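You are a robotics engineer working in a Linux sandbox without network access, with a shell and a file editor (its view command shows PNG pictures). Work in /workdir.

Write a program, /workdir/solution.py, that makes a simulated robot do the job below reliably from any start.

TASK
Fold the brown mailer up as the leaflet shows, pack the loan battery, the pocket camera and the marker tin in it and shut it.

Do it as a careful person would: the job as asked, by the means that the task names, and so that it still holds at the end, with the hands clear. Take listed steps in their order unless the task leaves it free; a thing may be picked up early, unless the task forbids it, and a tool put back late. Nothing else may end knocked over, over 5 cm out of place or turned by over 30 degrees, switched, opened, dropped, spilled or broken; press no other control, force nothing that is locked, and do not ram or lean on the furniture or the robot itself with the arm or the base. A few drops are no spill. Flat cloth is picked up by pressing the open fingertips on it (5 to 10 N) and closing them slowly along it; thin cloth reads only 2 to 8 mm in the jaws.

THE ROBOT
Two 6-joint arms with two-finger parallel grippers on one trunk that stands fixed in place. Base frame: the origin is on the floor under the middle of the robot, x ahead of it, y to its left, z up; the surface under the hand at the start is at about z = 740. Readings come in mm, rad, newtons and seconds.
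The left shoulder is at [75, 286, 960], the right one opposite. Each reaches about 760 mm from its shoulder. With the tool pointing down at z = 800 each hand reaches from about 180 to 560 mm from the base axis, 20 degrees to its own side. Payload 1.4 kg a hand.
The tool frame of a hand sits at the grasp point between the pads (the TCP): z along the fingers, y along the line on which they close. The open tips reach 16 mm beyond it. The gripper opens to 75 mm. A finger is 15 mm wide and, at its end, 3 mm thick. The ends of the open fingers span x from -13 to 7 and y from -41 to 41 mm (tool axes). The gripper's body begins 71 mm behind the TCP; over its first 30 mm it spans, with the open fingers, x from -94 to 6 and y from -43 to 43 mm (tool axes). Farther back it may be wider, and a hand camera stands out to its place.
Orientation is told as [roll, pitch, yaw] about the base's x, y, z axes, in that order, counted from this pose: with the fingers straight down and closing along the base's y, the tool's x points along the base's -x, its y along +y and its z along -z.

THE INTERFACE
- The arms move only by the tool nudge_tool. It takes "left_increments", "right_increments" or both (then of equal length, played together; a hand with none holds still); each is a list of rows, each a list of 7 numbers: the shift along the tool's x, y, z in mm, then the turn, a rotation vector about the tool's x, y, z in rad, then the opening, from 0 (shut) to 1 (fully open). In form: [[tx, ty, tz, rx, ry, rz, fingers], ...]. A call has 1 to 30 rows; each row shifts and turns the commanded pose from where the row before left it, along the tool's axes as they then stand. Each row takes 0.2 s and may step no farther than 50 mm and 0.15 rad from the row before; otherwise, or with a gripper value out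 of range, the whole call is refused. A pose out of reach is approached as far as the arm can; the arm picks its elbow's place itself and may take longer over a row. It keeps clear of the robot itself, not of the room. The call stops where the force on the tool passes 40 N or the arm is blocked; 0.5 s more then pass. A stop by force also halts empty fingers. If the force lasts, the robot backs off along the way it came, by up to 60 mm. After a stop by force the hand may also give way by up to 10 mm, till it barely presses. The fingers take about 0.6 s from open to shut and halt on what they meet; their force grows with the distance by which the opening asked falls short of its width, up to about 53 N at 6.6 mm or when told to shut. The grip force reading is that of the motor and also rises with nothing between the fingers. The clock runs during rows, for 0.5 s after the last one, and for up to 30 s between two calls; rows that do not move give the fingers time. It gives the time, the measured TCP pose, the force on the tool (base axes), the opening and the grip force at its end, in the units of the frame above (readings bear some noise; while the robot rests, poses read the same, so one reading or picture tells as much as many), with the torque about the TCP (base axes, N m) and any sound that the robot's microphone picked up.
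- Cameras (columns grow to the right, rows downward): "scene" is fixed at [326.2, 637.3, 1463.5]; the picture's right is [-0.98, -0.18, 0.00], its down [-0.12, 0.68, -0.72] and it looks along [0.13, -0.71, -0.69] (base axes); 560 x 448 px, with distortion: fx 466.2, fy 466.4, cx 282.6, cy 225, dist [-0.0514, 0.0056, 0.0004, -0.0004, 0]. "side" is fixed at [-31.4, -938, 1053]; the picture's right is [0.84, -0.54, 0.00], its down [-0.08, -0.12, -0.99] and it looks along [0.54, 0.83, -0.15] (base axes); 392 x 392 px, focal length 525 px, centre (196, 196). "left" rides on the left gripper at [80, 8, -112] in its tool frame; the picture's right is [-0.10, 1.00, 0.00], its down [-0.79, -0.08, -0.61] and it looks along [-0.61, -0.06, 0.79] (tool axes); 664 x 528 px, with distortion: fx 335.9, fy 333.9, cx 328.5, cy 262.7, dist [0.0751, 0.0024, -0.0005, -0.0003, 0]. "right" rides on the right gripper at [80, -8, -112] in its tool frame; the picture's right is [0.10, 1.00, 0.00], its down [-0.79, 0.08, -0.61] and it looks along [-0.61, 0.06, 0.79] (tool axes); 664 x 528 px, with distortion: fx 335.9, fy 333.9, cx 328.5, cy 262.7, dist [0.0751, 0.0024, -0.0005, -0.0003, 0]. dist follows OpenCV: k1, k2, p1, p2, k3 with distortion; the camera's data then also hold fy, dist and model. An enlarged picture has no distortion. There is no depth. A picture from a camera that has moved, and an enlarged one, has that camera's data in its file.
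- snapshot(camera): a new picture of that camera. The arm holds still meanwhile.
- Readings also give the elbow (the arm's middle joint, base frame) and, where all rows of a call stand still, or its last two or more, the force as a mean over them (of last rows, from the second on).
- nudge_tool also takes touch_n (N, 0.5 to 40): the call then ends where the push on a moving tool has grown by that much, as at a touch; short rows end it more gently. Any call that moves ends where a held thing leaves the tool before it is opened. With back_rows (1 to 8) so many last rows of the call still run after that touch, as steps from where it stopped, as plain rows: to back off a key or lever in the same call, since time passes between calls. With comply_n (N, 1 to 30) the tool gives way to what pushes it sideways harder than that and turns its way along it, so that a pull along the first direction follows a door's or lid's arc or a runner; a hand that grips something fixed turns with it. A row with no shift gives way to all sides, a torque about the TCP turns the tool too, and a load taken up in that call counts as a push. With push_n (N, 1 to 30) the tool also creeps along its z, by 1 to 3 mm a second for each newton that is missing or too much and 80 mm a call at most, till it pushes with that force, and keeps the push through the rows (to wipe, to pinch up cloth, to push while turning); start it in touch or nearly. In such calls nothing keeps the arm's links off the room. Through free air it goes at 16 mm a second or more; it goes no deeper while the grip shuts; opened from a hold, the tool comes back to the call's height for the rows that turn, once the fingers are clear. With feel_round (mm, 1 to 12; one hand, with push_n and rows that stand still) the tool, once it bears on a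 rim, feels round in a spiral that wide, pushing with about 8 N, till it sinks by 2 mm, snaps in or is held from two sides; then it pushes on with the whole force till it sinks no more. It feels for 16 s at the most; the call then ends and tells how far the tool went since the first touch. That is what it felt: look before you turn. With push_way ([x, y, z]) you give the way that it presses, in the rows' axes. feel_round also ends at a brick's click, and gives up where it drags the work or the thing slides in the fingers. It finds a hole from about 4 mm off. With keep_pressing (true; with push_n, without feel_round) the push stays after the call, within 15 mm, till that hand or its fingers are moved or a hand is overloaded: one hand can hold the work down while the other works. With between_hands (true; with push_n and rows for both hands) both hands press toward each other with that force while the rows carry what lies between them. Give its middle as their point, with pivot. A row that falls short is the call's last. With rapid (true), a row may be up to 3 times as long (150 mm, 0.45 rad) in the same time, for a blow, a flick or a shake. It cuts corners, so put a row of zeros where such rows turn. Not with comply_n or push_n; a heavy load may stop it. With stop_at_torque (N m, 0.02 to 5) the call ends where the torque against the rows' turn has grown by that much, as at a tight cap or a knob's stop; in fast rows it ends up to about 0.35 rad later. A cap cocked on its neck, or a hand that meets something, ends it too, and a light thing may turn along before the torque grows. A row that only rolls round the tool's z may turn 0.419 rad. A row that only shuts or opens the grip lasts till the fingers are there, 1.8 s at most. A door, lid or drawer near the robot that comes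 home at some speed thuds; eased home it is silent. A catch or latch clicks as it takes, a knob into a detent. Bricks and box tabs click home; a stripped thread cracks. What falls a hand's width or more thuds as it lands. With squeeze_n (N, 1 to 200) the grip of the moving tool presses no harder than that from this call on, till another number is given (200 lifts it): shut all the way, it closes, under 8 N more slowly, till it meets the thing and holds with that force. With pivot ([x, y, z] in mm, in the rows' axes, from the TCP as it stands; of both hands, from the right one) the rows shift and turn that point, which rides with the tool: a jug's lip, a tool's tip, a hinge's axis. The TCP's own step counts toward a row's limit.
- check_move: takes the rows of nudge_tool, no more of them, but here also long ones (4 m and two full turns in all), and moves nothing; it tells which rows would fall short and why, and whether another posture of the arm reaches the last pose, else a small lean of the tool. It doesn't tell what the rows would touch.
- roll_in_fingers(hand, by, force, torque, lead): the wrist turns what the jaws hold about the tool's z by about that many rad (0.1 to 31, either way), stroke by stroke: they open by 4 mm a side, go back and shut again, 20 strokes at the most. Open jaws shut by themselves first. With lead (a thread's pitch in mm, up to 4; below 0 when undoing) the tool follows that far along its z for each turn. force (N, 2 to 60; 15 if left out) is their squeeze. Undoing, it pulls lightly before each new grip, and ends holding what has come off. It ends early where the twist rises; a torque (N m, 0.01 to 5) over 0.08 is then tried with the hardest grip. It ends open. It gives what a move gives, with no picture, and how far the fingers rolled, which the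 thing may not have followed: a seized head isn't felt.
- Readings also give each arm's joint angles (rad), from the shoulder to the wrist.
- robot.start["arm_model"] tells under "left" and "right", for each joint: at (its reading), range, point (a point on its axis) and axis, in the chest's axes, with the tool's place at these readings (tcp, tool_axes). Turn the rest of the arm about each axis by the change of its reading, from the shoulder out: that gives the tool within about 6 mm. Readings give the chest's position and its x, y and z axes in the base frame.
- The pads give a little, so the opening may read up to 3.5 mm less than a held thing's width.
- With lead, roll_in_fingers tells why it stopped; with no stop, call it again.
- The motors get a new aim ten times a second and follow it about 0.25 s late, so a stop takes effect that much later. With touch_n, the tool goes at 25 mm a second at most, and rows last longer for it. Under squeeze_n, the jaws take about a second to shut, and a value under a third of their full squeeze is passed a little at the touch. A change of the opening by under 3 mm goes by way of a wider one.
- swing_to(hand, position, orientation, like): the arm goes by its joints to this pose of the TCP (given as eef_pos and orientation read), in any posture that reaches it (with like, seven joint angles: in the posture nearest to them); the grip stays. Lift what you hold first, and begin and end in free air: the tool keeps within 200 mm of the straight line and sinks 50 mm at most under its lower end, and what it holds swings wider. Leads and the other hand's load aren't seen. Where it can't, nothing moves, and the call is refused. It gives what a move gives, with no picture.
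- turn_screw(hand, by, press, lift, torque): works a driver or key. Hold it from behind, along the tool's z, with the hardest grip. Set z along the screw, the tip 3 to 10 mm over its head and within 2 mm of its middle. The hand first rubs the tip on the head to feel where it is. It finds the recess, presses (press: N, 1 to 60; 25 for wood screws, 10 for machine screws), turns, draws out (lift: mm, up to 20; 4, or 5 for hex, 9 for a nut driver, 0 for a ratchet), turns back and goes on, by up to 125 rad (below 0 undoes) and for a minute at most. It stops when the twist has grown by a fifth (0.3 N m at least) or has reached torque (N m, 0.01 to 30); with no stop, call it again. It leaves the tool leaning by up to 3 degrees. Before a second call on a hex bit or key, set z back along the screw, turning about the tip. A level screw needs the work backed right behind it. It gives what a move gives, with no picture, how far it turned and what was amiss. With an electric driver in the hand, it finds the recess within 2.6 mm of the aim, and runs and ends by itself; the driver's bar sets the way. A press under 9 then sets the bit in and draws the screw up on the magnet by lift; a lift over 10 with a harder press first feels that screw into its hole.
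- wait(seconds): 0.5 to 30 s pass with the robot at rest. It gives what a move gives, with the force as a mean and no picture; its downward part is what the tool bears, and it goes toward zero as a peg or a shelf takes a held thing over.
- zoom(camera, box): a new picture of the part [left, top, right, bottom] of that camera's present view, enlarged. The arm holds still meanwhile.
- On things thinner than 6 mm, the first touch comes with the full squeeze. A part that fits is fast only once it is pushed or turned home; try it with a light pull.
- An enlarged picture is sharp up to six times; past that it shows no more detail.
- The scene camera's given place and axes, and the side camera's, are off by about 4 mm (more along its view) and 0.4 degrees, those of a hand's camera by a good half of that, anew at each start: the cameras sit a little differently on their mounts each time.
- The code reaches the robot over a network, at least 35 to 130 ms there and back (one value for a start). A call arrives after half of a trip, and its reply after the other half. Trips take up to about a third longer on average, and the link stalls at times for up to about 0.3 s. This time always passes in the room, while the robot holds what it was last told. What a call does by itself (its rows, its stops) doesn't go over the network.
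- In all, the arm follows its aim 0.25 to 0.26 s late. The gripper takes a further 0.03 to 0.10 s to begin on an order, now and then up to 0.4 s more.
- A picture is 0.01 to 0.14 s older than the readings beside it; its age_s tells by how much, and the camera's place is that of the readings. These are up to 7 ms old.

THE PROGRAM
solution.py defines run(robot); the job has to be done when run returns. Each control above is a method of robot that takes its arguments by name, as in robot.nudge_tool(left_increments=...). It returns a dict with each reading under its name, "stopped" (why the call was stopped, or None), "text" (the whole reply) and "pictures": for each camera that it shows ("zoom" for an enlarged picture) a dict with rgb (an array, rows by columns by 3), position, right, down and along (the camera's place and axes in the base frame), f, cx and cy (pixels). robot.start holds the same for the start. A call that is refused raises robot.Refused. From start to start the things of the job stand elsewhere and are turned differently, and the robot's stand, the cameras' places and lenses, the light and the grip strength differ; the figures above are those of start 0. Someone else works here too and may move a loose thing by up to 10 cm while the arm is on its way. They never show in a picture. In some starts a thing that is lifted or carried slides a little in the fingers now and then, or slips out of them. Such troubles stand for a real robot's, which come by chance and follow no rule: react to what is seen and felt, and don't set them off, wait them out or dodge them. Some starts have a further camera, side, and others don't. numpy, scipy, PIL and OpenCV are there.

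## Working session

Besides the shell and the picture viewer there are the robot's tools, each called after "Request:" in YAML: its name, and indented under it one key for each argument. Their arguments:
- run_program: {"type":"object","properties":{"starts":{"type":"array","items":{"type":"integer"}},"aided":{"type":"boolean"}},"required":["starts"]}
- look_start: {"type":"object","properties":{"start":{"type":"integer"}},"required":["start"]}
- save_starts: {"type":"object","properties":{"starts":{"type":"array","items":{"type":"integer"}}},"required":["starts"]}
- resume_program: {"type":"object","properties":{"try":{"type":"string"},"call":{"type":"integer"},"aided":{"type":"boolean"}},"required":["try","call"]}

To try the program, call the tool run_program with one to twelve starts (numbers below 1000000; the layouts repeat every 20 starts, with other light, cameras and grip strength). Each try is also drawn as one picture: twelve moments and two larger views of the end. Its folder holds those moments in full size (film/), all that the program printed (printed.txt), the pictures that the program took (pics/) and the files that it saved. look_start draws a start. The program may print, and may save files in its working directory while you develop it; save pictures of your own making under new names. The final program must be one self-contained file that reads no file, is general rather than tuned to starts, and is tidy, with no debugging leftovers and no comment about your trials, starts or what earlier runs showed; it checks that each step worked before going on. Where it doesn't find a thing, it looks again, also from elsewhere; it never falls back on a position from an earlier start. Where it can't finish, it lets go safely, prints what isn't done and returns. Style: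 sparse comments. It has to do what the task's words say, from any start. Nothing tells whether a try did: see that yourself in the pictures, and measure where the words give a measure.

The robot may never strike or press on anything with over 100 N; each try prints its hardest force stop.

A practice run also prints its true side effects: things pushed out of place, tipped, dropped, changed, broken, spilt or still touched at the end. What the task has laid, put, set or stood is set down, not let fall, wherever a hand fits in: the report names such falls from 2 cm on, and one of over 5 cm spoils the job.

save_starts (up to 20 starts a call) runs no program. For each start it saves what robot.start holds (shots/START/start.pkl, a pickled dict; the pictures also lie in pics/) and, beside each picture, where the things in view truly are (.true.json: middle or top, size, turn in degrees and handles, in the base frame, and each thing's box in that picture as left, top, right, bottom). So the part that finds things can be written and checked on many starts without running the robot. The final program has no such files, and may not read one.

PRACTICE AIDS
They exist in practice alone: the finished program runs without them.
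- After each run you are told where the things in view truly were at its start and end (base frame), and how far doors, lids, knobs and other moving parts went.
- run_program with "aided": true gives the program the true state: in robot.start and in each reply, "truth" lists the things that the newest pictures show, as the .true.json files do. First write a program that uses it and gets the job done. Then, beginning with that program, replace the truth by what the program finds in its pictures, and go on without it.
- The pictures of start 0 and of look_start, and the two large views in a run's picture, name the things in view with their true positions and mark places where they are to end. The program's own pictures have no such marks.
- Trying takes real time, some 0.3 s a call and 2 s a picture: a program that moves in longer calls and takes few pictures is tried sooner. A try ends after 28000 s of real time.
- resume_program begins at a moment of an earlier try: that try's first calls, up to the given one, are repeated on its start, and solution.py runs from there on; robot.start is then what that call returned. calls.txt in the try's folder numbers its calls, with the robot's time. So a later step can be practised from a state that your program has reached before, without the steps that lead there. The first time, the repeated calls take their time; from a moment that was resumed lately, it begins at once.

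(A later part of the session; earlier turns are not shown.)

Request:
resume_program:
  try: "032_start7"
  call: 181
  aided: true

```text
start 7: the program ran to its end; ended at 420 s after 22 calls; force stops 0; side effects: kit box is still touched; picture: runs/038_start7/film.png
truly, at the start (base frame, mm): brown mailer middle [395.0, -2.0, 741.0], turned -111.0 degrees; loan battery middle [515.0, 233.0, 753.0], turned 94.0 degrees; brown mailer inside top [398.0, -3.0, 742.0], turned -111.0 degrees; pocket camera middle [550.0, -244.0, 754.0], turned 24.0 degrees; marker tin middle [474.0, -214.0, 752.0], turned -76.0 degrees; marker block middle [359.0, -495.0, 752.0], turned 82.0 degrees; brown mailer front wall middle [323.0, 26.0, 741.0], turned to 0.0 degrees (shut 90.0, open 0.0); brown mailer left front ear middle [366.0, 133.0, 741.0], turned to -0.0 degrees (shut 90.0, open 0.0); marker block middle [359.0, -595.0, 752.0], turned 6.0 degrees; brown mailer right front ear middle [283.0, -82.0, 741.0], turned to -0.0 degrees (shut 90.0, open 0.0); marker block middle [414.0, -395.0, 752.0], turned 96.0 degrees; brown mailer left outer wall middle [439.0, 112.0, 741.0], turned to -0.0 degrees (shut 90.0, open 0.0); brown mailer left wall top middle [449.0, 138.0, 741.0], turned to -0.0 degrees (shut 90.0, open 0.0); brown mailer left inner wall middle [459.0, 164.0, 741.0], turned to 0.0 degrees (shut 90.0, open 0.0); marker block middle [359.0, -695.0, 752.0], turned -6.0 degrees; brown mailer right outer wall middle [350.0, -115.0, 741.0], turned to -0.0 degrees (shut 90.0, open 0.0)
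truly, at the end (base frame, mm): brown mailer middle [378.0, 21.0, 741.0], turned -91.0 degrees; loan battery middle [515.0, 233.0, 753.0], turned 94.0 degrees; brown mailer inside top [382.0, 21.0, 742.0], turned -91.0 degrees; pocket camera middle [270.0, -287.0, 754.0], turned 81.0 degrees; marker tin middle [271.0, -206.0, 752.0], turned -16.0 degrees; brown mailer right front ear middle [343.0, -73.0, 768.0], turned to 87.3 degrees (shut 90.0, open 0.0); brown mailer right back ear middle [409.0, -78.0, 768.0], turned to 79.6 degrees (shut 90.0, open 0.0); brown mailer front wall middle [324.0, 22.0, 766.0], turned to 81.3 degrees (shut 90.0, open 0.0); brown mailer right outer wall middle [375.0, -101.0, 741.0], turned to 0.4 degrees (shut 90.0, open 0.0); brown mailer back wall middle [433.0, 19.0, 767.0], turned to 81.4 degrees (shut 90.0, open 0.0); brown mailer right wall top middle [375.0, -130.0, 741.0], turned to 1.2 degrees (shut 90.0, open 0.0); brown mailer right lid wing middle [433.0, -86.0, 844.0], turned to 19.1 degrees (shut 90.0, open 0.0); brown mailer lid middle [441.0, 19.0, 842.0], turned to 3.9 degrees (shut 90.0, open 0.0); brown mailer right inner wall middle [374.0, -157.0, 742.0], turned to 0.3 degrees (shut 90.0, open 0.0); brown mailer left front ear middle [348.0, 117.0, 768.0], turned to 84.4 degrees (shut 90.0, open 0.0); brown mailer left back ear middle [414.0, 115.0, 768.0], turned to 84.1 degrees (shut 90.0, open 0.0)
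truly, parts that move: brown mailer front wall turns from 90 (shut) to 0 (open) degrees: 0 at the start, 0 to 81.3 on the way, 81.3 at the end; brown mailer left front ear turns from 90 (shut) to 0 (open) degrees: -0 at the start, -0 to 92.6 on the way, 84.4 at the end; brown mailer right front ear turns from 90 (shut) to 0 (open) degrees: -0 at the start, -0 to 87.3 on the way, 87.3 at the end; brown mailer left outer wall turns from 90 (shut) to 0 (open) degrees: -0 at the start, -0 to 90.6 on the way, 50.9 at the end; brown mailer left wall top turns from 90 (shut) to 0 (open) degrees: -0 at the start, -0 to 66 on the way, 38 at the end; brown mailer left inner wall turns from 90 (shut) to 0 (open) degrees: 0 at the start, 0 to 115.4 on the way, 66.9 at the end; brown mailer right outer wall turns from 90 (shut) to 0 (open) degrees: -0 at the start, -0 to 0.4 on the way, 0.4 at the end; brown mailer right back ear turns from 90 (shut) to 0 (open) degrees: 79.6 at the start, 79.6 to 79.6 on the way, 79.6 at the end
 184 over:  front=78 back=80 front ear+=87 back ear+=80 front ear-=93 back ear-=91 outer-=91 top-=48 inner-=12 | 0,0,0 tilt 0
 187 astride:  front=79 back=80 front ear+=87 back ear+=80 front ear-=89 back ear-=88 outer-=82 top-=65 inner-=40 | 0,0,0 tilt 0
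 189 down:  front=80 back=80 front ear+=87 back ear+=80 front ear-=89 back ear-=89 outer-=88 top-=55 inner-=95 | 0,0,0 tilt 0
 191 shut 6.3 [93.4 -1.6 35.5]:  front=80 back=81 front ear+=87 back ear+=80 front ear-=90 back ear-=90 outer-=90 top-=65 inner-=115 | 0,0,0 tilt 0
 193 down 6.3 [94.7 -4.1 29.5]:  front=81 back=81 front ear+=87 back ear+=80 front ear-=90 back ear-=90 outer-=90 top-=65 inner-=115 | 0,0,0 tilt 0
 195 down 6.3 [96.  -9.3 17.2]:  front=81 back=81 front ear+=87 back ear+=80 top+=1 front ear-=90 back ear-=90 outer-=90 top-=66 inner-=114 | -1,-0,0 tilt 0
 197 down 5.9 [96.1 -9.5 16.7]:  front=81 back=81 front ear+=87 back ear+=80 top+=1 front ear-=90 back ear-=90 outer-=90 top-=66 inner-=114 | -1,-0,0 tilt 0
 200 open:  front=81 back=81 front ear+=87 back ear+=80 front ear-=89 back ear-=89 outer-=89 top-=54 inner-=98 | -1,-0,0 tilt 0
 203 done:  front=81 back=81 lid=4 front ear+=87 back ear+=80 top+=1 wing+=19 front ear-=84 back ear-=84 | -1,-0,0 tilt 0
CK left 203 t 419.4
```

```bash
cd /workdir/dev; ls -la; wc -l *.py; cat a_kin.py b_model.py
```

```text
total 800
drwxr-xr-x 3 agent agent   4096 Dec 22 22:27 .
drwxr-xr-x 7 agent agent   4096 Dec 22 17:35 ..
drwxr-xr-x 2 agent agent   4096 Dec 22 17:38 __pycache__
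-rw-r--r-- 1 agent agent   4522 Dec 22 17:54 a_kin.py
-rw-r--r-- 1 agent agent   1565 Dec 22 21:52 att.py
-rw-r--r-- 1 agent agent   3524 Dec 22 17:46 b_model.py
-rw-r--r-- 1 agent agent    391 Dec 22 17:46 build.py
-rw-r--r-- 1 agent agent   3993 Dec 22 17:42 c1.py
-rw-r--r-- 1 agent agent   1813 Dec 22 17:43 c2.py
-rw-r--r-- 1 agent agent    381 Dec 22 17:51 c2b.py
-rw-r--r-- 1 agent agent    726 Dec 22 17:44 c3.py
-rw-r--r-- 1 agent agent   2731 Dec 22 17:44 c4.py
-rw-r--r-- 1 agent agent   1569 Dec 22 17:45 c5.py
-rw-r--r-- 1 agent agent   7774 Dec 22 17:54 c_vision.py
-rw-r--r-- 1 agent agent   9238 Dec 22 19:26 d_rig.py
-rw-r--r-- 1 agent agent   7127 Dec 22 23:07 devtools.py
-rw-r--r-- 1 agent agent   1610 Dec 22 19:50 dry.py
-rw-r--r-- 1 agent agent   1401 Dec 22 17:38 e1.py
-rw-r--r-- 1 agent agent   2047 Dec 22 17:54 e_setup.py
-rw-r--r-- 1 agent agent 297629 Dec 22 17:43 fit_004_start1.pkl
-rw-r--r-- 1 agent agent 214724 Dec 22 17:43 fit_004_start16.pkl
-rw-r--r-- 1 agent agent   6969 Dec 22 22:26 g_bench.py
-rw-r--r-- 1 agent agent   5263 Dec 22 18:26 geo.py
-rw-r--r-- 1 agent agent   1403 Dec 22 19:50 h_items.py
-rw-r--r-- 1 agent agent   7057 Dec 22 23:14 i_fold.py
-rw-r--r-- 1 agent agent   1292 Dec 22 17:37 kin0.py
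-rw-r--r-- 1 agent agent  42534 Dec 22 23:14 lib.py
-rw-r--r-- 1 agent agent   1049 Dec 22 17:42 mont.py
-rw-r--r-- 1 agent agent    522 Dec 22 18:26 off.py
-rw-r--r-- 1 agent agent    342 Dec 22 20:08 q.py
-rw-r--r-- 1 agent agent   2654 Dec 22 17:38 rig0.py
-rw-r--r-- 1 agent agent    492 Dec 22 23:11 s1.py
-rw-r--r-- 1 agent agent  45715 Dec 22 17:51 sets.pkl
-rw-r--r-- 1 agent agent    644 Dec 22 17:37 t1.py
-rw-r--r-- 1 agent agent    712 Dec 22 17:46 t2.py
-rw-r--r-- 1 agent agent    607 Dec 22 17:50 t3.py
-rw-r--r-- 1 agent agent    890 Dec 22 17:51 t4.py
-rw-r--r-- 1 agent agent   1544 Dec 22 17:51 t5.py
-rw-r--r-- 1 agent agent   1584 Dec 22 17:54 x1.py
-rw-r--r-- 1 agent agent   1866 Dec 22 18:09 x2.py
-rw-r--r-- 1 agent agent   4146 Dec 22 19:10 x3.py
-rw-r--r-- 1 agent agent   2620 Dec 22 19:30 x4.py
-rw-r--r-- 1 agent agent    937 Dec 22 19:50 x5.py
-rw-r--r-- 1 agent agent   1246 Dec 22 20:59 x6.py
-rw-r--r-- 1 agent agent   1457 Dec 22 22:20 x7.py
-rw-r--r-- 1 agent agent    339 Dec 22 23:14 x8.py
   150 a_kin.py
    31 att.py
    77 b_model.py
     7 build.py
    56 c1.py
    27 c2.py
     8 c2b.py
    15 c3.py
    39 c4.py
    25 c5.py
   167 c_vision.py
   204 d_rig.py
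   119 devtools.py
    28 dry.py
    28 e1.py
    43 e_setup.py
   144 g_bench.py
    77 geo.py
    38 h_items.py
   147 i_fold.py
    28 kin0.py
   970 lib.py
    16 mont.py
    11 off.py
     4 q.py
    51 rig0.py
     9 s1.py
    17 t1.py
     9 t2.py
     8 t3.py
    14 t4.py
    21 t5.py
    24 x1.py
    31 x2.py
    63 x3.py
    34 x4.py
    15 x5.py
    17 x6.py
    17 x7.py
     6 x8.py
  2795 total
import numpy as np
import cv2
from scipy.optimize import least_squares
from scipy.spatial.transform import Rotation

HANDS = ('left', 'right')
SIDE = {'left': 1, 'right': -1}
TABLE = 740.0
UP = np.array([0.0, 0.0, 1.0])
DOWN_AXES = np.diag([-1.0, 1.0, -1.0])
JOINT_ZERO = np.array([0, 0, 1, 1, 1, 0]) * np.pi / 2
STIFFNESS = np.array([80.0, 80, 80, 10, 10, 10])
JOINT_LOW = np.array([-2.583, -1.535, 0.035, -1.535, 0.035, -2.059])
JOINT_HIGH = np.array([3.019, 2.059, 3.054, 1.535, 3.106, 2.059])


# ---------------------------------------------------------------- geometry

def vec(*a):
    return np.array(a, float)


def unit(v):
    v = np.asarray(v, float)
    return v / np.linalg.norm(v)


def rot(v):
    return cv2.Rodrigues(np.asarray(v, float).reshape(3))[0]


def rotvec(R):
    return Rotation.from_matrix(R).as_rotvec()


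def pose(R=None, p=None):
    T = np.eye(4)
    if R is not None:
        T[:3, :3] = R
    if p is not None:
        T[:3, 3] = p
    return T


def inv(T):
    return pose(T[:3, :3].T, -T[:3, :3].T @ T[:3, 3])


def apply(T, p):
    return np.asarray(p, float) @ T[:3, :3].T + T[:3, 3]


def about(point, turn):
    R = rot(turn)
    return pose(R, point - R @ np.asarray(point, float))


def nudged(x):
    return pose(rot(x[3:6]), x[:3])


def difference(T):
    return np.r_[T[:3, 3], cv2.Rodrigues(T[:3, :3])[0].ravel()]


def shifted(T, d):
    return pose(T[:3, :3], T[:3, 3] + d)


def planar(x, y, yaw, z=TABLE):
    return pose(rot([0, 0, yaw]), [x, y, z])


def yaw_of(T):
    return float(np.arctan2(T[1, 0], T[0, 0]))


def wrap(a):
    return (a + np.pi) % (2 * np.pi) - np.pi


def blend(A, B, t):
    return pose(A[:3, :3] @ rot(t * rotvec(A[:3, :3].T @ B[:3, :3])), A[:3, 3] + t * (B[:3, 3] - A[:3, 3]))


def gap(A, B):
    return np.linalg.norm(A[:3, 3] - B[:3, 3]), np.linalg.norm(rotvec(A[:3, :3].T @ B[:3, :3]))


# ---------------------------------------------------------------- arm kinematics

def joint_axes(hand):
    s = SIDE[hand]
    return np.array([[0, 0, -s], [0, 1, 0], [0, 1, 0], [0, 1, 0], [s, 0, 0], [0, 0, s]], float)


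def chain(hand, q, base=np.zeros(6), longer=(0, 0)):
    """Frames of the six joints and of the tool."""
    offsets = ([0, 0, 0], [20, 0, 0], [0, 0, 264 + longer[0]], [245 + longer[1], 0, 60], [0, 0, -74], [0, 0, 0])
    T, frames = shifted(nudged(base), [60, 300 * SIDE[hand], 960]), []
    for offset, turn in zip(offsets, joint_axes(hand) * (q - JOINT_ZERO)[:, None]):
        T = T @ pose(rot(turn), offset)
        frames.append(T)
    return frames + [T @ pose(DOWN_AXES, [-44, 0, -166.3])]


def forward(hand, q):
    return chain(hand, q)[-1]


def jacobian(hand, q, point):
    """How a point of the tool moves with each joint, in mm a radian."""
    frames = chain(hand, q)
    at = apply(frames[-1], point)
    return np.column_stack([np.cross(F[:3, :3] @ axis, at - F[:3, 3]) for F, axis in zip(frames, joint_axes(hand))])


def weight_torques(q):
    """Rough torques of the arm's own weight, in N m."""
    forearm, wrist = q[1] + q[2] - np.pi / 2, q[1] + q[2] + q[3] - np.pi
    hand = -1.3 * np.sin(wrist) + 0.1 * np.cos(wrist)
    elbow = hand + 4.7 * np.cos(forearm) + 1.3 * np.sin(forearm)
    return vec(0, elbow + 7.8 * np.sin(q[1]), elbow, hand, -0.55 * np.cos(wrist) * (q[4] - np.pi / 2), 0)


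def inverse(hand, T):
    """Joint angles for a tool pose, and their least distance from a limit (below 0: out of reach)."""
    s = SIDE[hand]
    w = apply(T, [-44, 0, -166.3]) - [60, 300 * s, 960]
    heading = np.arctan2(w[1], w[0])
    R = rot([0, 0, -heading]) @ T[:3, :3] @ DOWN_AXES
    side = -np.arcsin(np.clip(R[1, 2], -1, 1))
    pitch = np.arctan2(R[0, 2], R[2, 2])
    roll = np.arctan2(R[1, 0], R[1, 1])
    r, h = np.hypot(w[0], w[1]) - 20 + 74 * np.sin(pitch), w[2] + 74 * np.cos(pitch)
    a, b, d = 264.0, np.hypot(245, 60), np.hypot(r, h)
    bend = np.arccos(np.clip((d * d - a * a - b * b) / (2 * a * b), -1, 1))
    q1 = np.arctan2(r, h) - np.arctan2(b * np.sin(bend), a + b * np.cos(bend))
    q2 = bend + np.arctan2(60, 245)
    q = vec(-s * heading, q1, q2, wrap(pitch - q1 - q2 + np.pi), np.pi / 2 + s * side, s * roll)
    return q, min((q - JOINT_LOW).min(), (JOINT_HIGH - q).min(), (a + b - 4 - d) / 100)


def joints_of(reply, hand):
    return np.delete(np.array(reply[hand + '_joint angles'], float), 2)


def reading_of(reply, hand):
    return pose(Rotation.from_euler('xyz', reply[hand + '_orientation']).as_matrix() @ DOWN_AXES,
                reply[hand + '_eef_pos'])


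# ---------------------------------------------------------------- the mailer
# Mailer frame: origin on the table under the middle of the base, u along the front wall, v toward the lid.
# A panel on the +u side is named with '+', its mirror image with '-'.

CARD = 1.6


def symmetric(half):
    return half + [(-u, v) for u, v in half[::-1]]


def make_panels():
    ear = [(93.4, 53.2), (136, 53.2), (140.5, 58), (140.5, 85), (116, 99.5), (93.4, 101)]
    middle = {
        'base': (None, (0, 0), (1, 0), symmetric([(95.7, -51), (95.7, 51)])),
        'front': ('base', (0, -51), (-1, 0), symmetric([(5, -93), (9, -96.5), (10.5, -102.7), (93.4, -102.7), (93.4, -51)])),
        'back': ('base', (0, 51), (1, 0), symmetric([(93.4, 51), (93.4, 102.8)])),
        'lid': ('back', (0, 102.8), (1, 0), symmetric([(87.4, 102.8), (87.4, 202.2)])),
        'tuck': ('lid', (0, 202.2), (1, 0), symmetric([(83.3, 202.2), (83.3, 231), (81, 239), (74, 246.5), (65, 248.9)]))}
    sides = {
        'front ear': ('front', 93.4, [(u, -v) for u, v in ear[::-1]]),
        'back ear': ('back', 93.4, ear),
        'outer': ('base', 95.7, [(95.7, -51.6), (147.7, -51.6), (147.7, 51.6), (95.7, 51.6)]),
        'top': ('outer', 147.7, [(147.7, -48.7), (152.6, -48.5), (152.6, 48.5), (147.7, 48.7)]),
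        'inner': ('top', 152.6, [(152.6, -48.5), (203.3, -45.4), (203.3, 45.4), (152.6, 48.5)]),
        'wing': ('lid', 87.4, [(87.4, 104), (96, 106), (107, 113), (116, 123), (124, 134), (131.4, 147), (131.4, 182),
                               (87.4, 197.6)])}
    panels = {name: (parent, vec(*at, CARD / 2), vec(*axis, 0), np.array(outline, float))
              for name, (parent, at, axis, outline) in middle.items()}
    for s, mark in ((1, '+'), (-1, '-')):
        for name, (parent, u, outline) in sides.items():
            panels[name + mark] = (parent + mark if parent in sides else parent, vec(s * u, 0, CARD / 2), vec(0, -s, 0),
                                   (np.array(outline, float) * [s, 1])[::s])
    return panels


PANELS = make_panels()


def panel_frames(angles):
    """Where each panel lies in the mailer frame, given the crease angles in degrees."""
    frames = {}
    for name, (parent, at, axis, _) in PANELS.items():
        frames[name] = np.eye(4) if parent is None else frames[parent] @ about(at, axis * np.radians(angles.get(name, 0)))
    return frames


def edge_samples(outline, step):
    points, normals = [], []
    for a, b in zip(outline, np.roll(outline, -1, 0)):
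        length = np.linalg.norm(b - a)
        if length > 8:
            d = (b - a) / length
            n = max(1, int((length - 5) / step))
            for t in 2.5 + (np.arange(n) + 0.5) / n * (length - 5):
                points.append([*(a + d * t), 0])
                normals.append([d[1], -d[0], 0])
    return np.array(points), np.array(normals)


def inside(outline, p):
    a, b = outline[:, None], np.roll(outline, -1, 0)[:, None]
    rise = b[..., 1] - a[..., 1]
    cross = a[..., 0] + (p[:, 1] - a[..., 1]) * (b[..., 0] - a[..., 0]) / np.where(rise == 0, 1e-9, rise)
    return (((a[..., 1] > p[:, 1]) != (b[..., 1] > p[:, 1])) & (p[:, 0] < cross)).sum(0) % 2 == 1


def blank_rim():
    parts = [edge_samples(panel[3], 5) for panel in PANELS.values()]
    points, normals = (np.vstack(x) for x in zip(*parts))
    free = ~np.any([inside(panel[3], points + k * normals) for panel in PANELS.values() for k in (1, 6)], 0)
    return points[free] + [0, 0, CARD], normals[free]


RIM, RIM_NORMALS = blank_rim()
```

```bash
cd /workdir/dev; cat d_rig.py g_bench.py
```

```text
# ---------------------------------------------------------------- the two arms

class Unfinished(Exception):
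    pass


# An arm's errors: joint offsets, tool, base, link lengths, sag under its weight, play in the first joint.
ERROR_SPREAD = np.r_[[0.02, 0.02, 0.02, 0.05, 0.05, 0.05], [1.5] * 3, [0.004] * 3, [5, 5, 3, 0.008, 0.008, 1e-4], [1.5] * 2,
                     [0.001, 0.002, 0.004, 0.004], 0.001]
ERROR_USUAL = np.r_[np.zeros(6), -1, np.zeros(13), [0.0005, 0.002, 0.004, 0.001], -0.0015]
TIP = vec(0, 0, 15.6)
FREE = np.zeros(3)


class Arm:
    """One arm's command and its calibration. Poses are true poses in the base frame unless named otherwise."""
    contact = TIP

    def __init__(self, hand, start):
        self.hand = hand
        self.command = reading_of(start, hand)
        self.mount = inv(self.command) @ View(start['pictures'][hand]).given
        self.error = ERROR_USUAL.copy()
        self.slack = np.radians([0.15, 0.4, 0.38, 0.3, 0.28, 0.25])
        self.lead = np.zeros(6)
        self.trim = np.zeros(6)
        self.aim = self.q = joints_of(start, hand)
        self.grip = 1.0
        self.push = np.zeros(3)

    def true(self, q, error=None, way=0.0):
        e = self.error if error is None else error
        sag = np.r_[e[24] * way, e[20:24] * (weight_torques(q) - [0, 9, 4, 0, 0, 0])[1:5], 0]
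        return chain(self.hand, q + e[:6] + sag, e[12:18], e[18:20])[-1] @ nudged(e[6:12])

    def solve(self, T):
        """Joint readings for a pose, and their margin to the limits."""
        q = inverse(self.hand, T)[0] - self.error[:6]
        for _ in range(3):
            q, margin = inverse(self.hand, T @ inv(self.true(q)) @ forward(self.hand, q))
        return q, margin

    @property
    def way(self):
        return self.lead[0] / self.slack[0]

    @property
    def pose(self):
        return self.true(self.q, way=self.way)

    @property
    def target(self):
        return self.true(self.aim)

    def row(self, T, grip, push):
        """The nudge row to a pose. Each joint's aim leads by its friction, and by what the push at the tips needs."""
        q = self.solve(T)[0]
        self.lead = np.clip(self.lead + 2 * (q - self.aim), -self.slack, self.slack)
        give = push @ jacobian(self.hand, q, self.contact) / 1000 / STIFFNESS
        command = forward(self.hand, np.clip(q + self.lead + self.trim + give, JOINT_LOW, JOINT_HIGH))
        step = inv(self.command) @ command
        shift, turn = step[:3, 3], rotvec(step[:3, :3])
        share = min(1.0, 49 / (np.linalg.norm(shift) + 1e-9), 0.148 / (np.linalg.norm(turn) + 1e-9))
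        self.command = self.command @ pose(rot(share * turn), share * shift)
        self.aim, self.grip, self.push = q, grip, push
        return [float(x) for x in (*(share * shift), *(share * turn), np.clip(grip, 0, 1))]


class Rig:
    def __init__(self, robot):
        self.robot = robot
        self.reply = robot.start
        self.arms = {hand: Arm(hand, robot.start) for hand in HANDS}
        self.gains = {}
        self.sightings = []
        self.sounds = []

    def __getitem__(self, hand):
        return self.arms[hand]

    def read(self, reply):
        self.reply = reply
        for hand, arm in self.arms.items():
            arm.q = (joints_of(reply, hand) + inverse(hand, reading_of(reply, hand))[0]) / 2

    def play(self, paths, **options):
        """Runs lists of (pose, opening, push), one a row; False if the robot stopped on the way."""
        count = max(len(path) for path in paths.values())
        for first in range(0, count, 30):
            rows = {hand + '_increments': [self[hand].row(*path[min(i, len(path) - 1)])
                                           for i in range(first, min(count, first + 30))]
                    for hand, path in paths.items()}
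            self.read(self.robot.nudge_tool(**rows, **options))
            if self.reply['stopped']:
                print('stopped:', self.reply['stopped'])
                for hand in paths:
                    arm = self[hand]
                    arm.command, arm.aim = reading_of(self.reply, hand), arm.q
                    arm.lead, arm.push = np.zeros(6), FREE
                return False
        return True

    def line(self, hand, *stops, step=25, turn=0.11):
        """Straight legs through the stops. A stop is a pose, an opening, a push, or a tuple of those."""
        arm = self[hand]
        now, path = [arm.grip, arm.push, arm.target], []
        for stop in stops:
            new = list(now)
            for part in stop if isinstance(stop, tuple) else (stop,):
                new[np.ndim(part)] = part
            distance, angle = gap(now[2], new[2])
            n = int(np.ceil(max(distance / step, angle / turn, abs(new[0] - now[0]) * 3, np.linalg.norm(new[1] - now[1]) / 4, 0.5)))
            path += [(blend(now[2], new[2], t), now[0] + (new[0] - now[0]) * t, now[1] + (new[1] - now[1]) * t)
                     for t in np.arange(1, n + 1) / n]
            now = new
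        return path

    def sweep(self, hand, goal, grip=None, start=None):
        """A path that is straight in the joint angles."""
        arm = self[hand]
        a, b = arm.aim if start is None else arm.solve(start)[0], arm.solve(goal)[0]
        fine = [arm.true(q) for q in np.linspace(a, b, 9)]
        steps = np.array([gap(A, B) for A, B in zip(fine, fine[1:])])
        n = int(np.ceil(8 * (steps / [38, 0.125]).max() + 0.01))
        return [(arm.true(q), arm.grip if grip is None else grip, FREE) for q in np.linspace(a, b, n + 1)[1:]]

    def move(self, hand, *stops, **pace):
        return self.play({hand: self.line(hand, *stops, **pace)})

    def force(self, hand):
        return np.array(self.reply[hand + '_contact_force'], float)

    def width(self, hand):
        return self.reply[hand + '_grip_width']

    def look(self, camera, box=None):
        if box is None:
            picture = self.robot.snapshot(camera=camera)['pictures'][camera]
        else:
            picture = self.robot.zoom(camera=camera, box=[float(x) for x in box])['pictures']['zoom']
        place = self[camera].pose @ self[camera].mount if camera in HANDS else None
        if camera not in self.gains:
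            self.gains[camera] = colour_gains(View(picture))
        view = View(picture, place, self.gains[camera])
        view.camera = camera
        view.hands = {hand: (arm.pose, self.width(hand)) for hand, arm in self.arms.items()}
        return view

    def calibrate(self, places, spreads):
        """Fits the arms' errors and the blank's places to all sightings; returns the places."""
        n = len(ERROR_SPREAD)
        noise = np.diag(np.r_[np.full(3, 0.4), np.full(3, 0.0015)] ** 2)

        def place(index, y):
            return places[index] @ planar(*(y * spreads[index] * [1, 1, 0.002]), 0)

        def miss(sighting, y):
            hand, q, way, index, seen, _ = sighting
            camera = self[hand].true(q, ERROR_USUAL + y[:n] * ERROR_SPREAD, way) @ self[hand].mount
            return difference(inv(camera) @ place(index, y[n:]) @ inv(seen))
        x = np.r_[np.concatenate([(self[hand].error - ERROR_USUAL) / ERROR_SPREAD for hand in HANDS]), np.zeros(3 * len(places))]
        for turn in range(5):
            normal, slope, sizes = np.eye(len(x)), x.copy(), []
            for sighting in self.sightings:
                own = np.r_[HANDS.index(sighting[0]) * n + np.arange(n), 2 * n + 3 * sighting[3] + np.arange(3)]
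                r = miss(sighting, x[own])
                J = np.column_stack([miss(sighting, x[own] + d) - r for d in 0.01 * np.eye(n + 3)]) / 0.01
                weight = np.linalg.inv(sighting[5] + noise)
                sizes.append(np.sqrt(r @ weight @ r / 6))
                weight /= 1 + (sizes[-1] / 3) ** 2 if turn > 1 else 1
                normal[np.ix_(own, own)] += J.T @ weight @ J
                slope[own] += J.T @ weight @ r
            x -= np.linalg.solve(normal, slope)
        for hand, y in zip(HANDS, x[:2 * n].reshape(2, n)):
            self[hand].error = ERROR_USUAL + y * ERROR_SPREAD
        self.misfit = float(np.median(sizes))
        return [place(i, y) for i, y in enumerate(x[2 * n:].reshape(-1, 3))]

    def learn_friction(self, hand, samples):
        """Takes the joints' friction and the command's offset from (lead, lag) pairs of free moves."""
        arm = self[hand]
        ways, lags = (np.array(x) for x in zip(*samples))
        for j in range(6):
            A = np.column_stack([ways[:, j], np.ones(len(ways))])
            more, offset = np.linalg.solve(A.T @ A + np.diag([1.5, 0.5]), A.T @ lags[:, j])
            arm.slack[j] = np.clip(arm.slack[j] + more, 0.001, 0.02)
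            arm.trim[j] += offset


def tool_axes(z, x):
    z = unit(z)
    x = unit(np.asarray(x, float) - z * np.dot(x, z))
    return np.column_stack([x, np.cross(z, x), z])


def leaning(heading, lean, twist=0.0):
    """Tool axes, in degrees: the fingers lean toward a heading; untwisted, the camera trails that heading."""
    return rot([0, 0, np.radians(heading)]) @ rot([0, -np.radians(lean), 0]) @ rot([0, 0, np.radians(twist)]) @ DOWN_AXES


def parked(hand):
    return pose(leaning(0, 0), [290, 330 * SIDE[hand], 960])


# ---------------------------------------------------------------- working at the mailer
# Side s is +1 for the right hand, which works at +u, and -1 for the left. Moves are written for the right hand
# and mirrored for the left. An attitude is (heading, lean, twist) in degrees; heading 0 points along v, 90 along -u.

HAND = {1: 'right', -1: 'left'}


def way(angle):
    return vec(np.cos(np.radians(angle)), np.sin(np.radians(angle)))


def shut_fingers():
    """Points on the outside of the shut fingers, in the tool frame."""
    z = np.r_[15.6, 14, np.arange(12, -58, -2.0)]
    back = np.interp(-z, [-15.6, -12, 10, 40, 58], [-6, -10, -32, -62, -90])
    half = np.interp(-z, [-15.6, -12, 10, 40, 58], [2.4, 3.8, 7.7, 20, 30])
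    return np.vstack([np.column_stack([6 + t * (back - 6), s * half, z]) for t in np.linspace(0, 1, 6) for s in (1, -1)])


FINGERS = shut_fingers()
MARK = {1: '+', -1: '-'}


class Bench:
    def __init__(self, rig, place):
        self.rig, self.place = rig, place
        self.angles = {}

    def tip(self, s, point, attitude, contact=TIP):
        heading, lean, twist, outward = (*attitude, 0)[:4]
        R = self.place[:3, :3] @ rot([0, s * np.radians(outward), 0]) @ leaning(90 + s * heading, lean, s * twist)
        return pose(R, apply(self.place, np.multiply(point, [s, 1, 1])) - R @ np.multiply(contact, [1, s, 1]))

    def behind(self, s, panel, angles, spot, attitude, force=0.0, fixed='base', face=-1):
        """The pose and push with which the shut fingers bear on a panel's outer face, their tip behind a spot of it."""
        frames = panel_frames(angles)
        F = self.place @ inv(frames[fixed]) @ frames[panel]
        T = self.tip(s, (0, 0, 0), attitude)
        T = shifted(T, apply(F, [s * spot[0], spot[1], CARD / 2]) - apply(T, TIP))
        points = apply(inv(F) @ T, FINGERS)
        depth = (-face * (points[inside(PANELS[panel][3], points), 2] - CARD / 2)).max() + CARD / 2
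        return shifted(T, face * depth * F[:3, 2]), -face * force * F[:3, 2]

    def push(self, s, *force):
        return self.place[:3, :3] @ np.multiply(force, [s, 1, 1])

    def reached(self, s, contact=TIP):
        return apply(inv(self.place) @ self.rig[HAND[s]].pose, np.multiply(contact, [1, s, 1])) * [s, 1, 1]

    def go(self, s, *stops, **pace):
        return self.rig.move(HAND[s], *stops, **pace)

    def bring(self, s, T, grip=None, above=30, clear=110):
        """Takes a hand over the top to a pose; it travels at the given height above the table at least."""
        rig, hand = self.rig, HAND[s]
        now, over = rig[hand].target, shifted(T, above * UP)
        up, down = (shifted(X, max(0, TABLE + clear - X[2, 3]) * UP) for X in (now, over))
        rig.play({hand: rig.line(hand, FREE, up) + rig.sweep(hand, down, grip, up)
                  + [(X, rig[hand].grip if grip is None else grip, FREE) for X in between(down, over, 25) + between(over, T, 12)]})

    def hold(self, s, spot, attitude=(50, 36, 0), force=14, clear=110):
        """Presses the card down with the shut fingers."""
        self.bring(s, self.tip(s, (*spot, CARD + 1.0), attitude, (4, 0, 15.6)), 0.0, 15, clear)
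        self.go(s, -force * UP)

    def rest(self, s):
        self.bring(s, self.tip(s, (235, -60, 170), (55, 15, 0)), 1.0, 0, 150)


def between(A, B, step):
    n = int(np.ceil(gap(A, B)[0] / step))
    return [blend(A, B, (i + 1) / n) for i in range(n)]


def heading_to(hand, p):
    return np.degrees(np.arctan2(p[1] - 300 * SIDE[hand], p[0] - 60))


def distance_to(hand, p):
    return np.hypot(p[0] - 60, p[1] - 300 * SIDE[hand])


# ---------------------------------------------------------------- sliding the blank

BLANK_MIDDLE = vec(0, 50, 0)
DRAG_SPOTS = [vec(s * u, v, CARD) for s in (1, -1) for u, v in ((178, 0), (122, 0), (60, -77), (115, -72), (115, 75), (105, 165), (50, 222))]


def on_the_way(start, goal, t):
    """The blank's pose part of the way to a goal, turning about its middle."""
    a, b = apply(start, BLANK_MIDDLE), apply(goal, BLANK_MIDDLE)
    yaw = yaw_of(start) + t * wrap(yaw_of(goal) - yaw_of(start))
    return planar(*(a + t * (b - a))[:2], yaw) @ pose(p=-BLANK_MIDDLE)


def drag_pose(hand, p):
    R = leaning(heading_to(hand, p), np.clip((distance_to(hand, p) - 215) / 6, 0, 38))
    return pose(R, p - R @ [4, 0, 15.6])


def drag_room(left, right, edge):
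    """How much room two pressing fingertips have to spare, in mm."""
    return min(left[1] - right[1] - 130, np.linalg.norm(left - right) - 220, left[0] - edge - 25, right[0] - edge - 25,
               *(min(575 - distance_to(h, p), distance_to(h, p) - 235, p[0] - 235) for h, p in zip(HANDS, (left, right))))


def plan_drag(start, goal, edge):
    """The two spots that carry the blank farthest toward the goal, and the share of the way."""
    shares, best = np.linspace(0, 1, 21), (0, 0, None)
    tracks = [[apply(on_the_way(start, goal, t), spot) for t in shares] for spot in DRAG_SPOTS]
    for a, left in zip(DRAG_SPOTS, tracks):
        for b, right in zip(DRAG_SPOTS, tracks):
            room = np.minimum.accumulate([drag_room(p, q, edge) for p, q in zip(left, right)])
            if room[0] > 0:
                last = (room > 0).sum() - 1
                best = max(best, (shares[last], min(room[last], 40) + np.linalg.norm(a - b) / 5, (a, b)), key=lambda x: x[:2])
    return best[2], best[0]


def drag(bench, goal, edge, press=6.0, friction=0.5):
    rig, start = bench.rig, bench.place
    spots, share = plan_drag(start, goal, edge)
    if not share:
        raise Unfinished('the blank cannot be reached with both hands')
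    tracks = {hand: [apply(on_the_way(start, goal, t), spot) for t in np.linspace(0, share, 41)] for hand, spot in zip(HANDS, spots)}
    length = max(np.linalg.norm(np.diff(track, axis=0), axis=1).sum() for track in tracks.values())
    first = {hand: drag_pose(hand, tracks[hand][0]) for hand in HANDS}
    rig.play({hand: rig.sweep(hand, shifted(first[hand], 70 * UP), 0.0) for hand in HANDS})
    rig.play({hand: rig.line(hand, shifted(first[hand], 15 * UP), first[hand], -press * UP, step=14) for hand in HANDS})
    shares = np.linspace(0, share, int(length / 9) + 3)
    paths = {}
    for hand, spot in zip(HANDS, spots):
        track = np.array([apply(on_the_way(start, goal, t), spot) for t in shares])
        steps = np.diff(track, axis=0)
        pulls = steps / np.maximum(np.linalg.norm(steps, axis=1), 2)[:, None] * friction * press
        paths[hand] = [(drag_pose(hand, p), 0.0, pull - press * UP) for p, pull in zip(track[1:], pulls)]
        paths[hand].append(paths[hand][-1])
    rig.play(paths)
    ends = [apply(rig[hand].pose, [4, 0, 15.6]) for hand in HANDS]
    print('drag', spots, share, [e - tracks[h][-1] for h, e in zip(HANDS, ends)])
    rig.play({hand: rig.line(hand, (drag_pose(hand, p), FREE), shifted(drag_pose(hand, p), 70 * UP)) for hand, p in zip(HANDS, ends)})
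    bench.place = on_the_way(start, goal, share)
```

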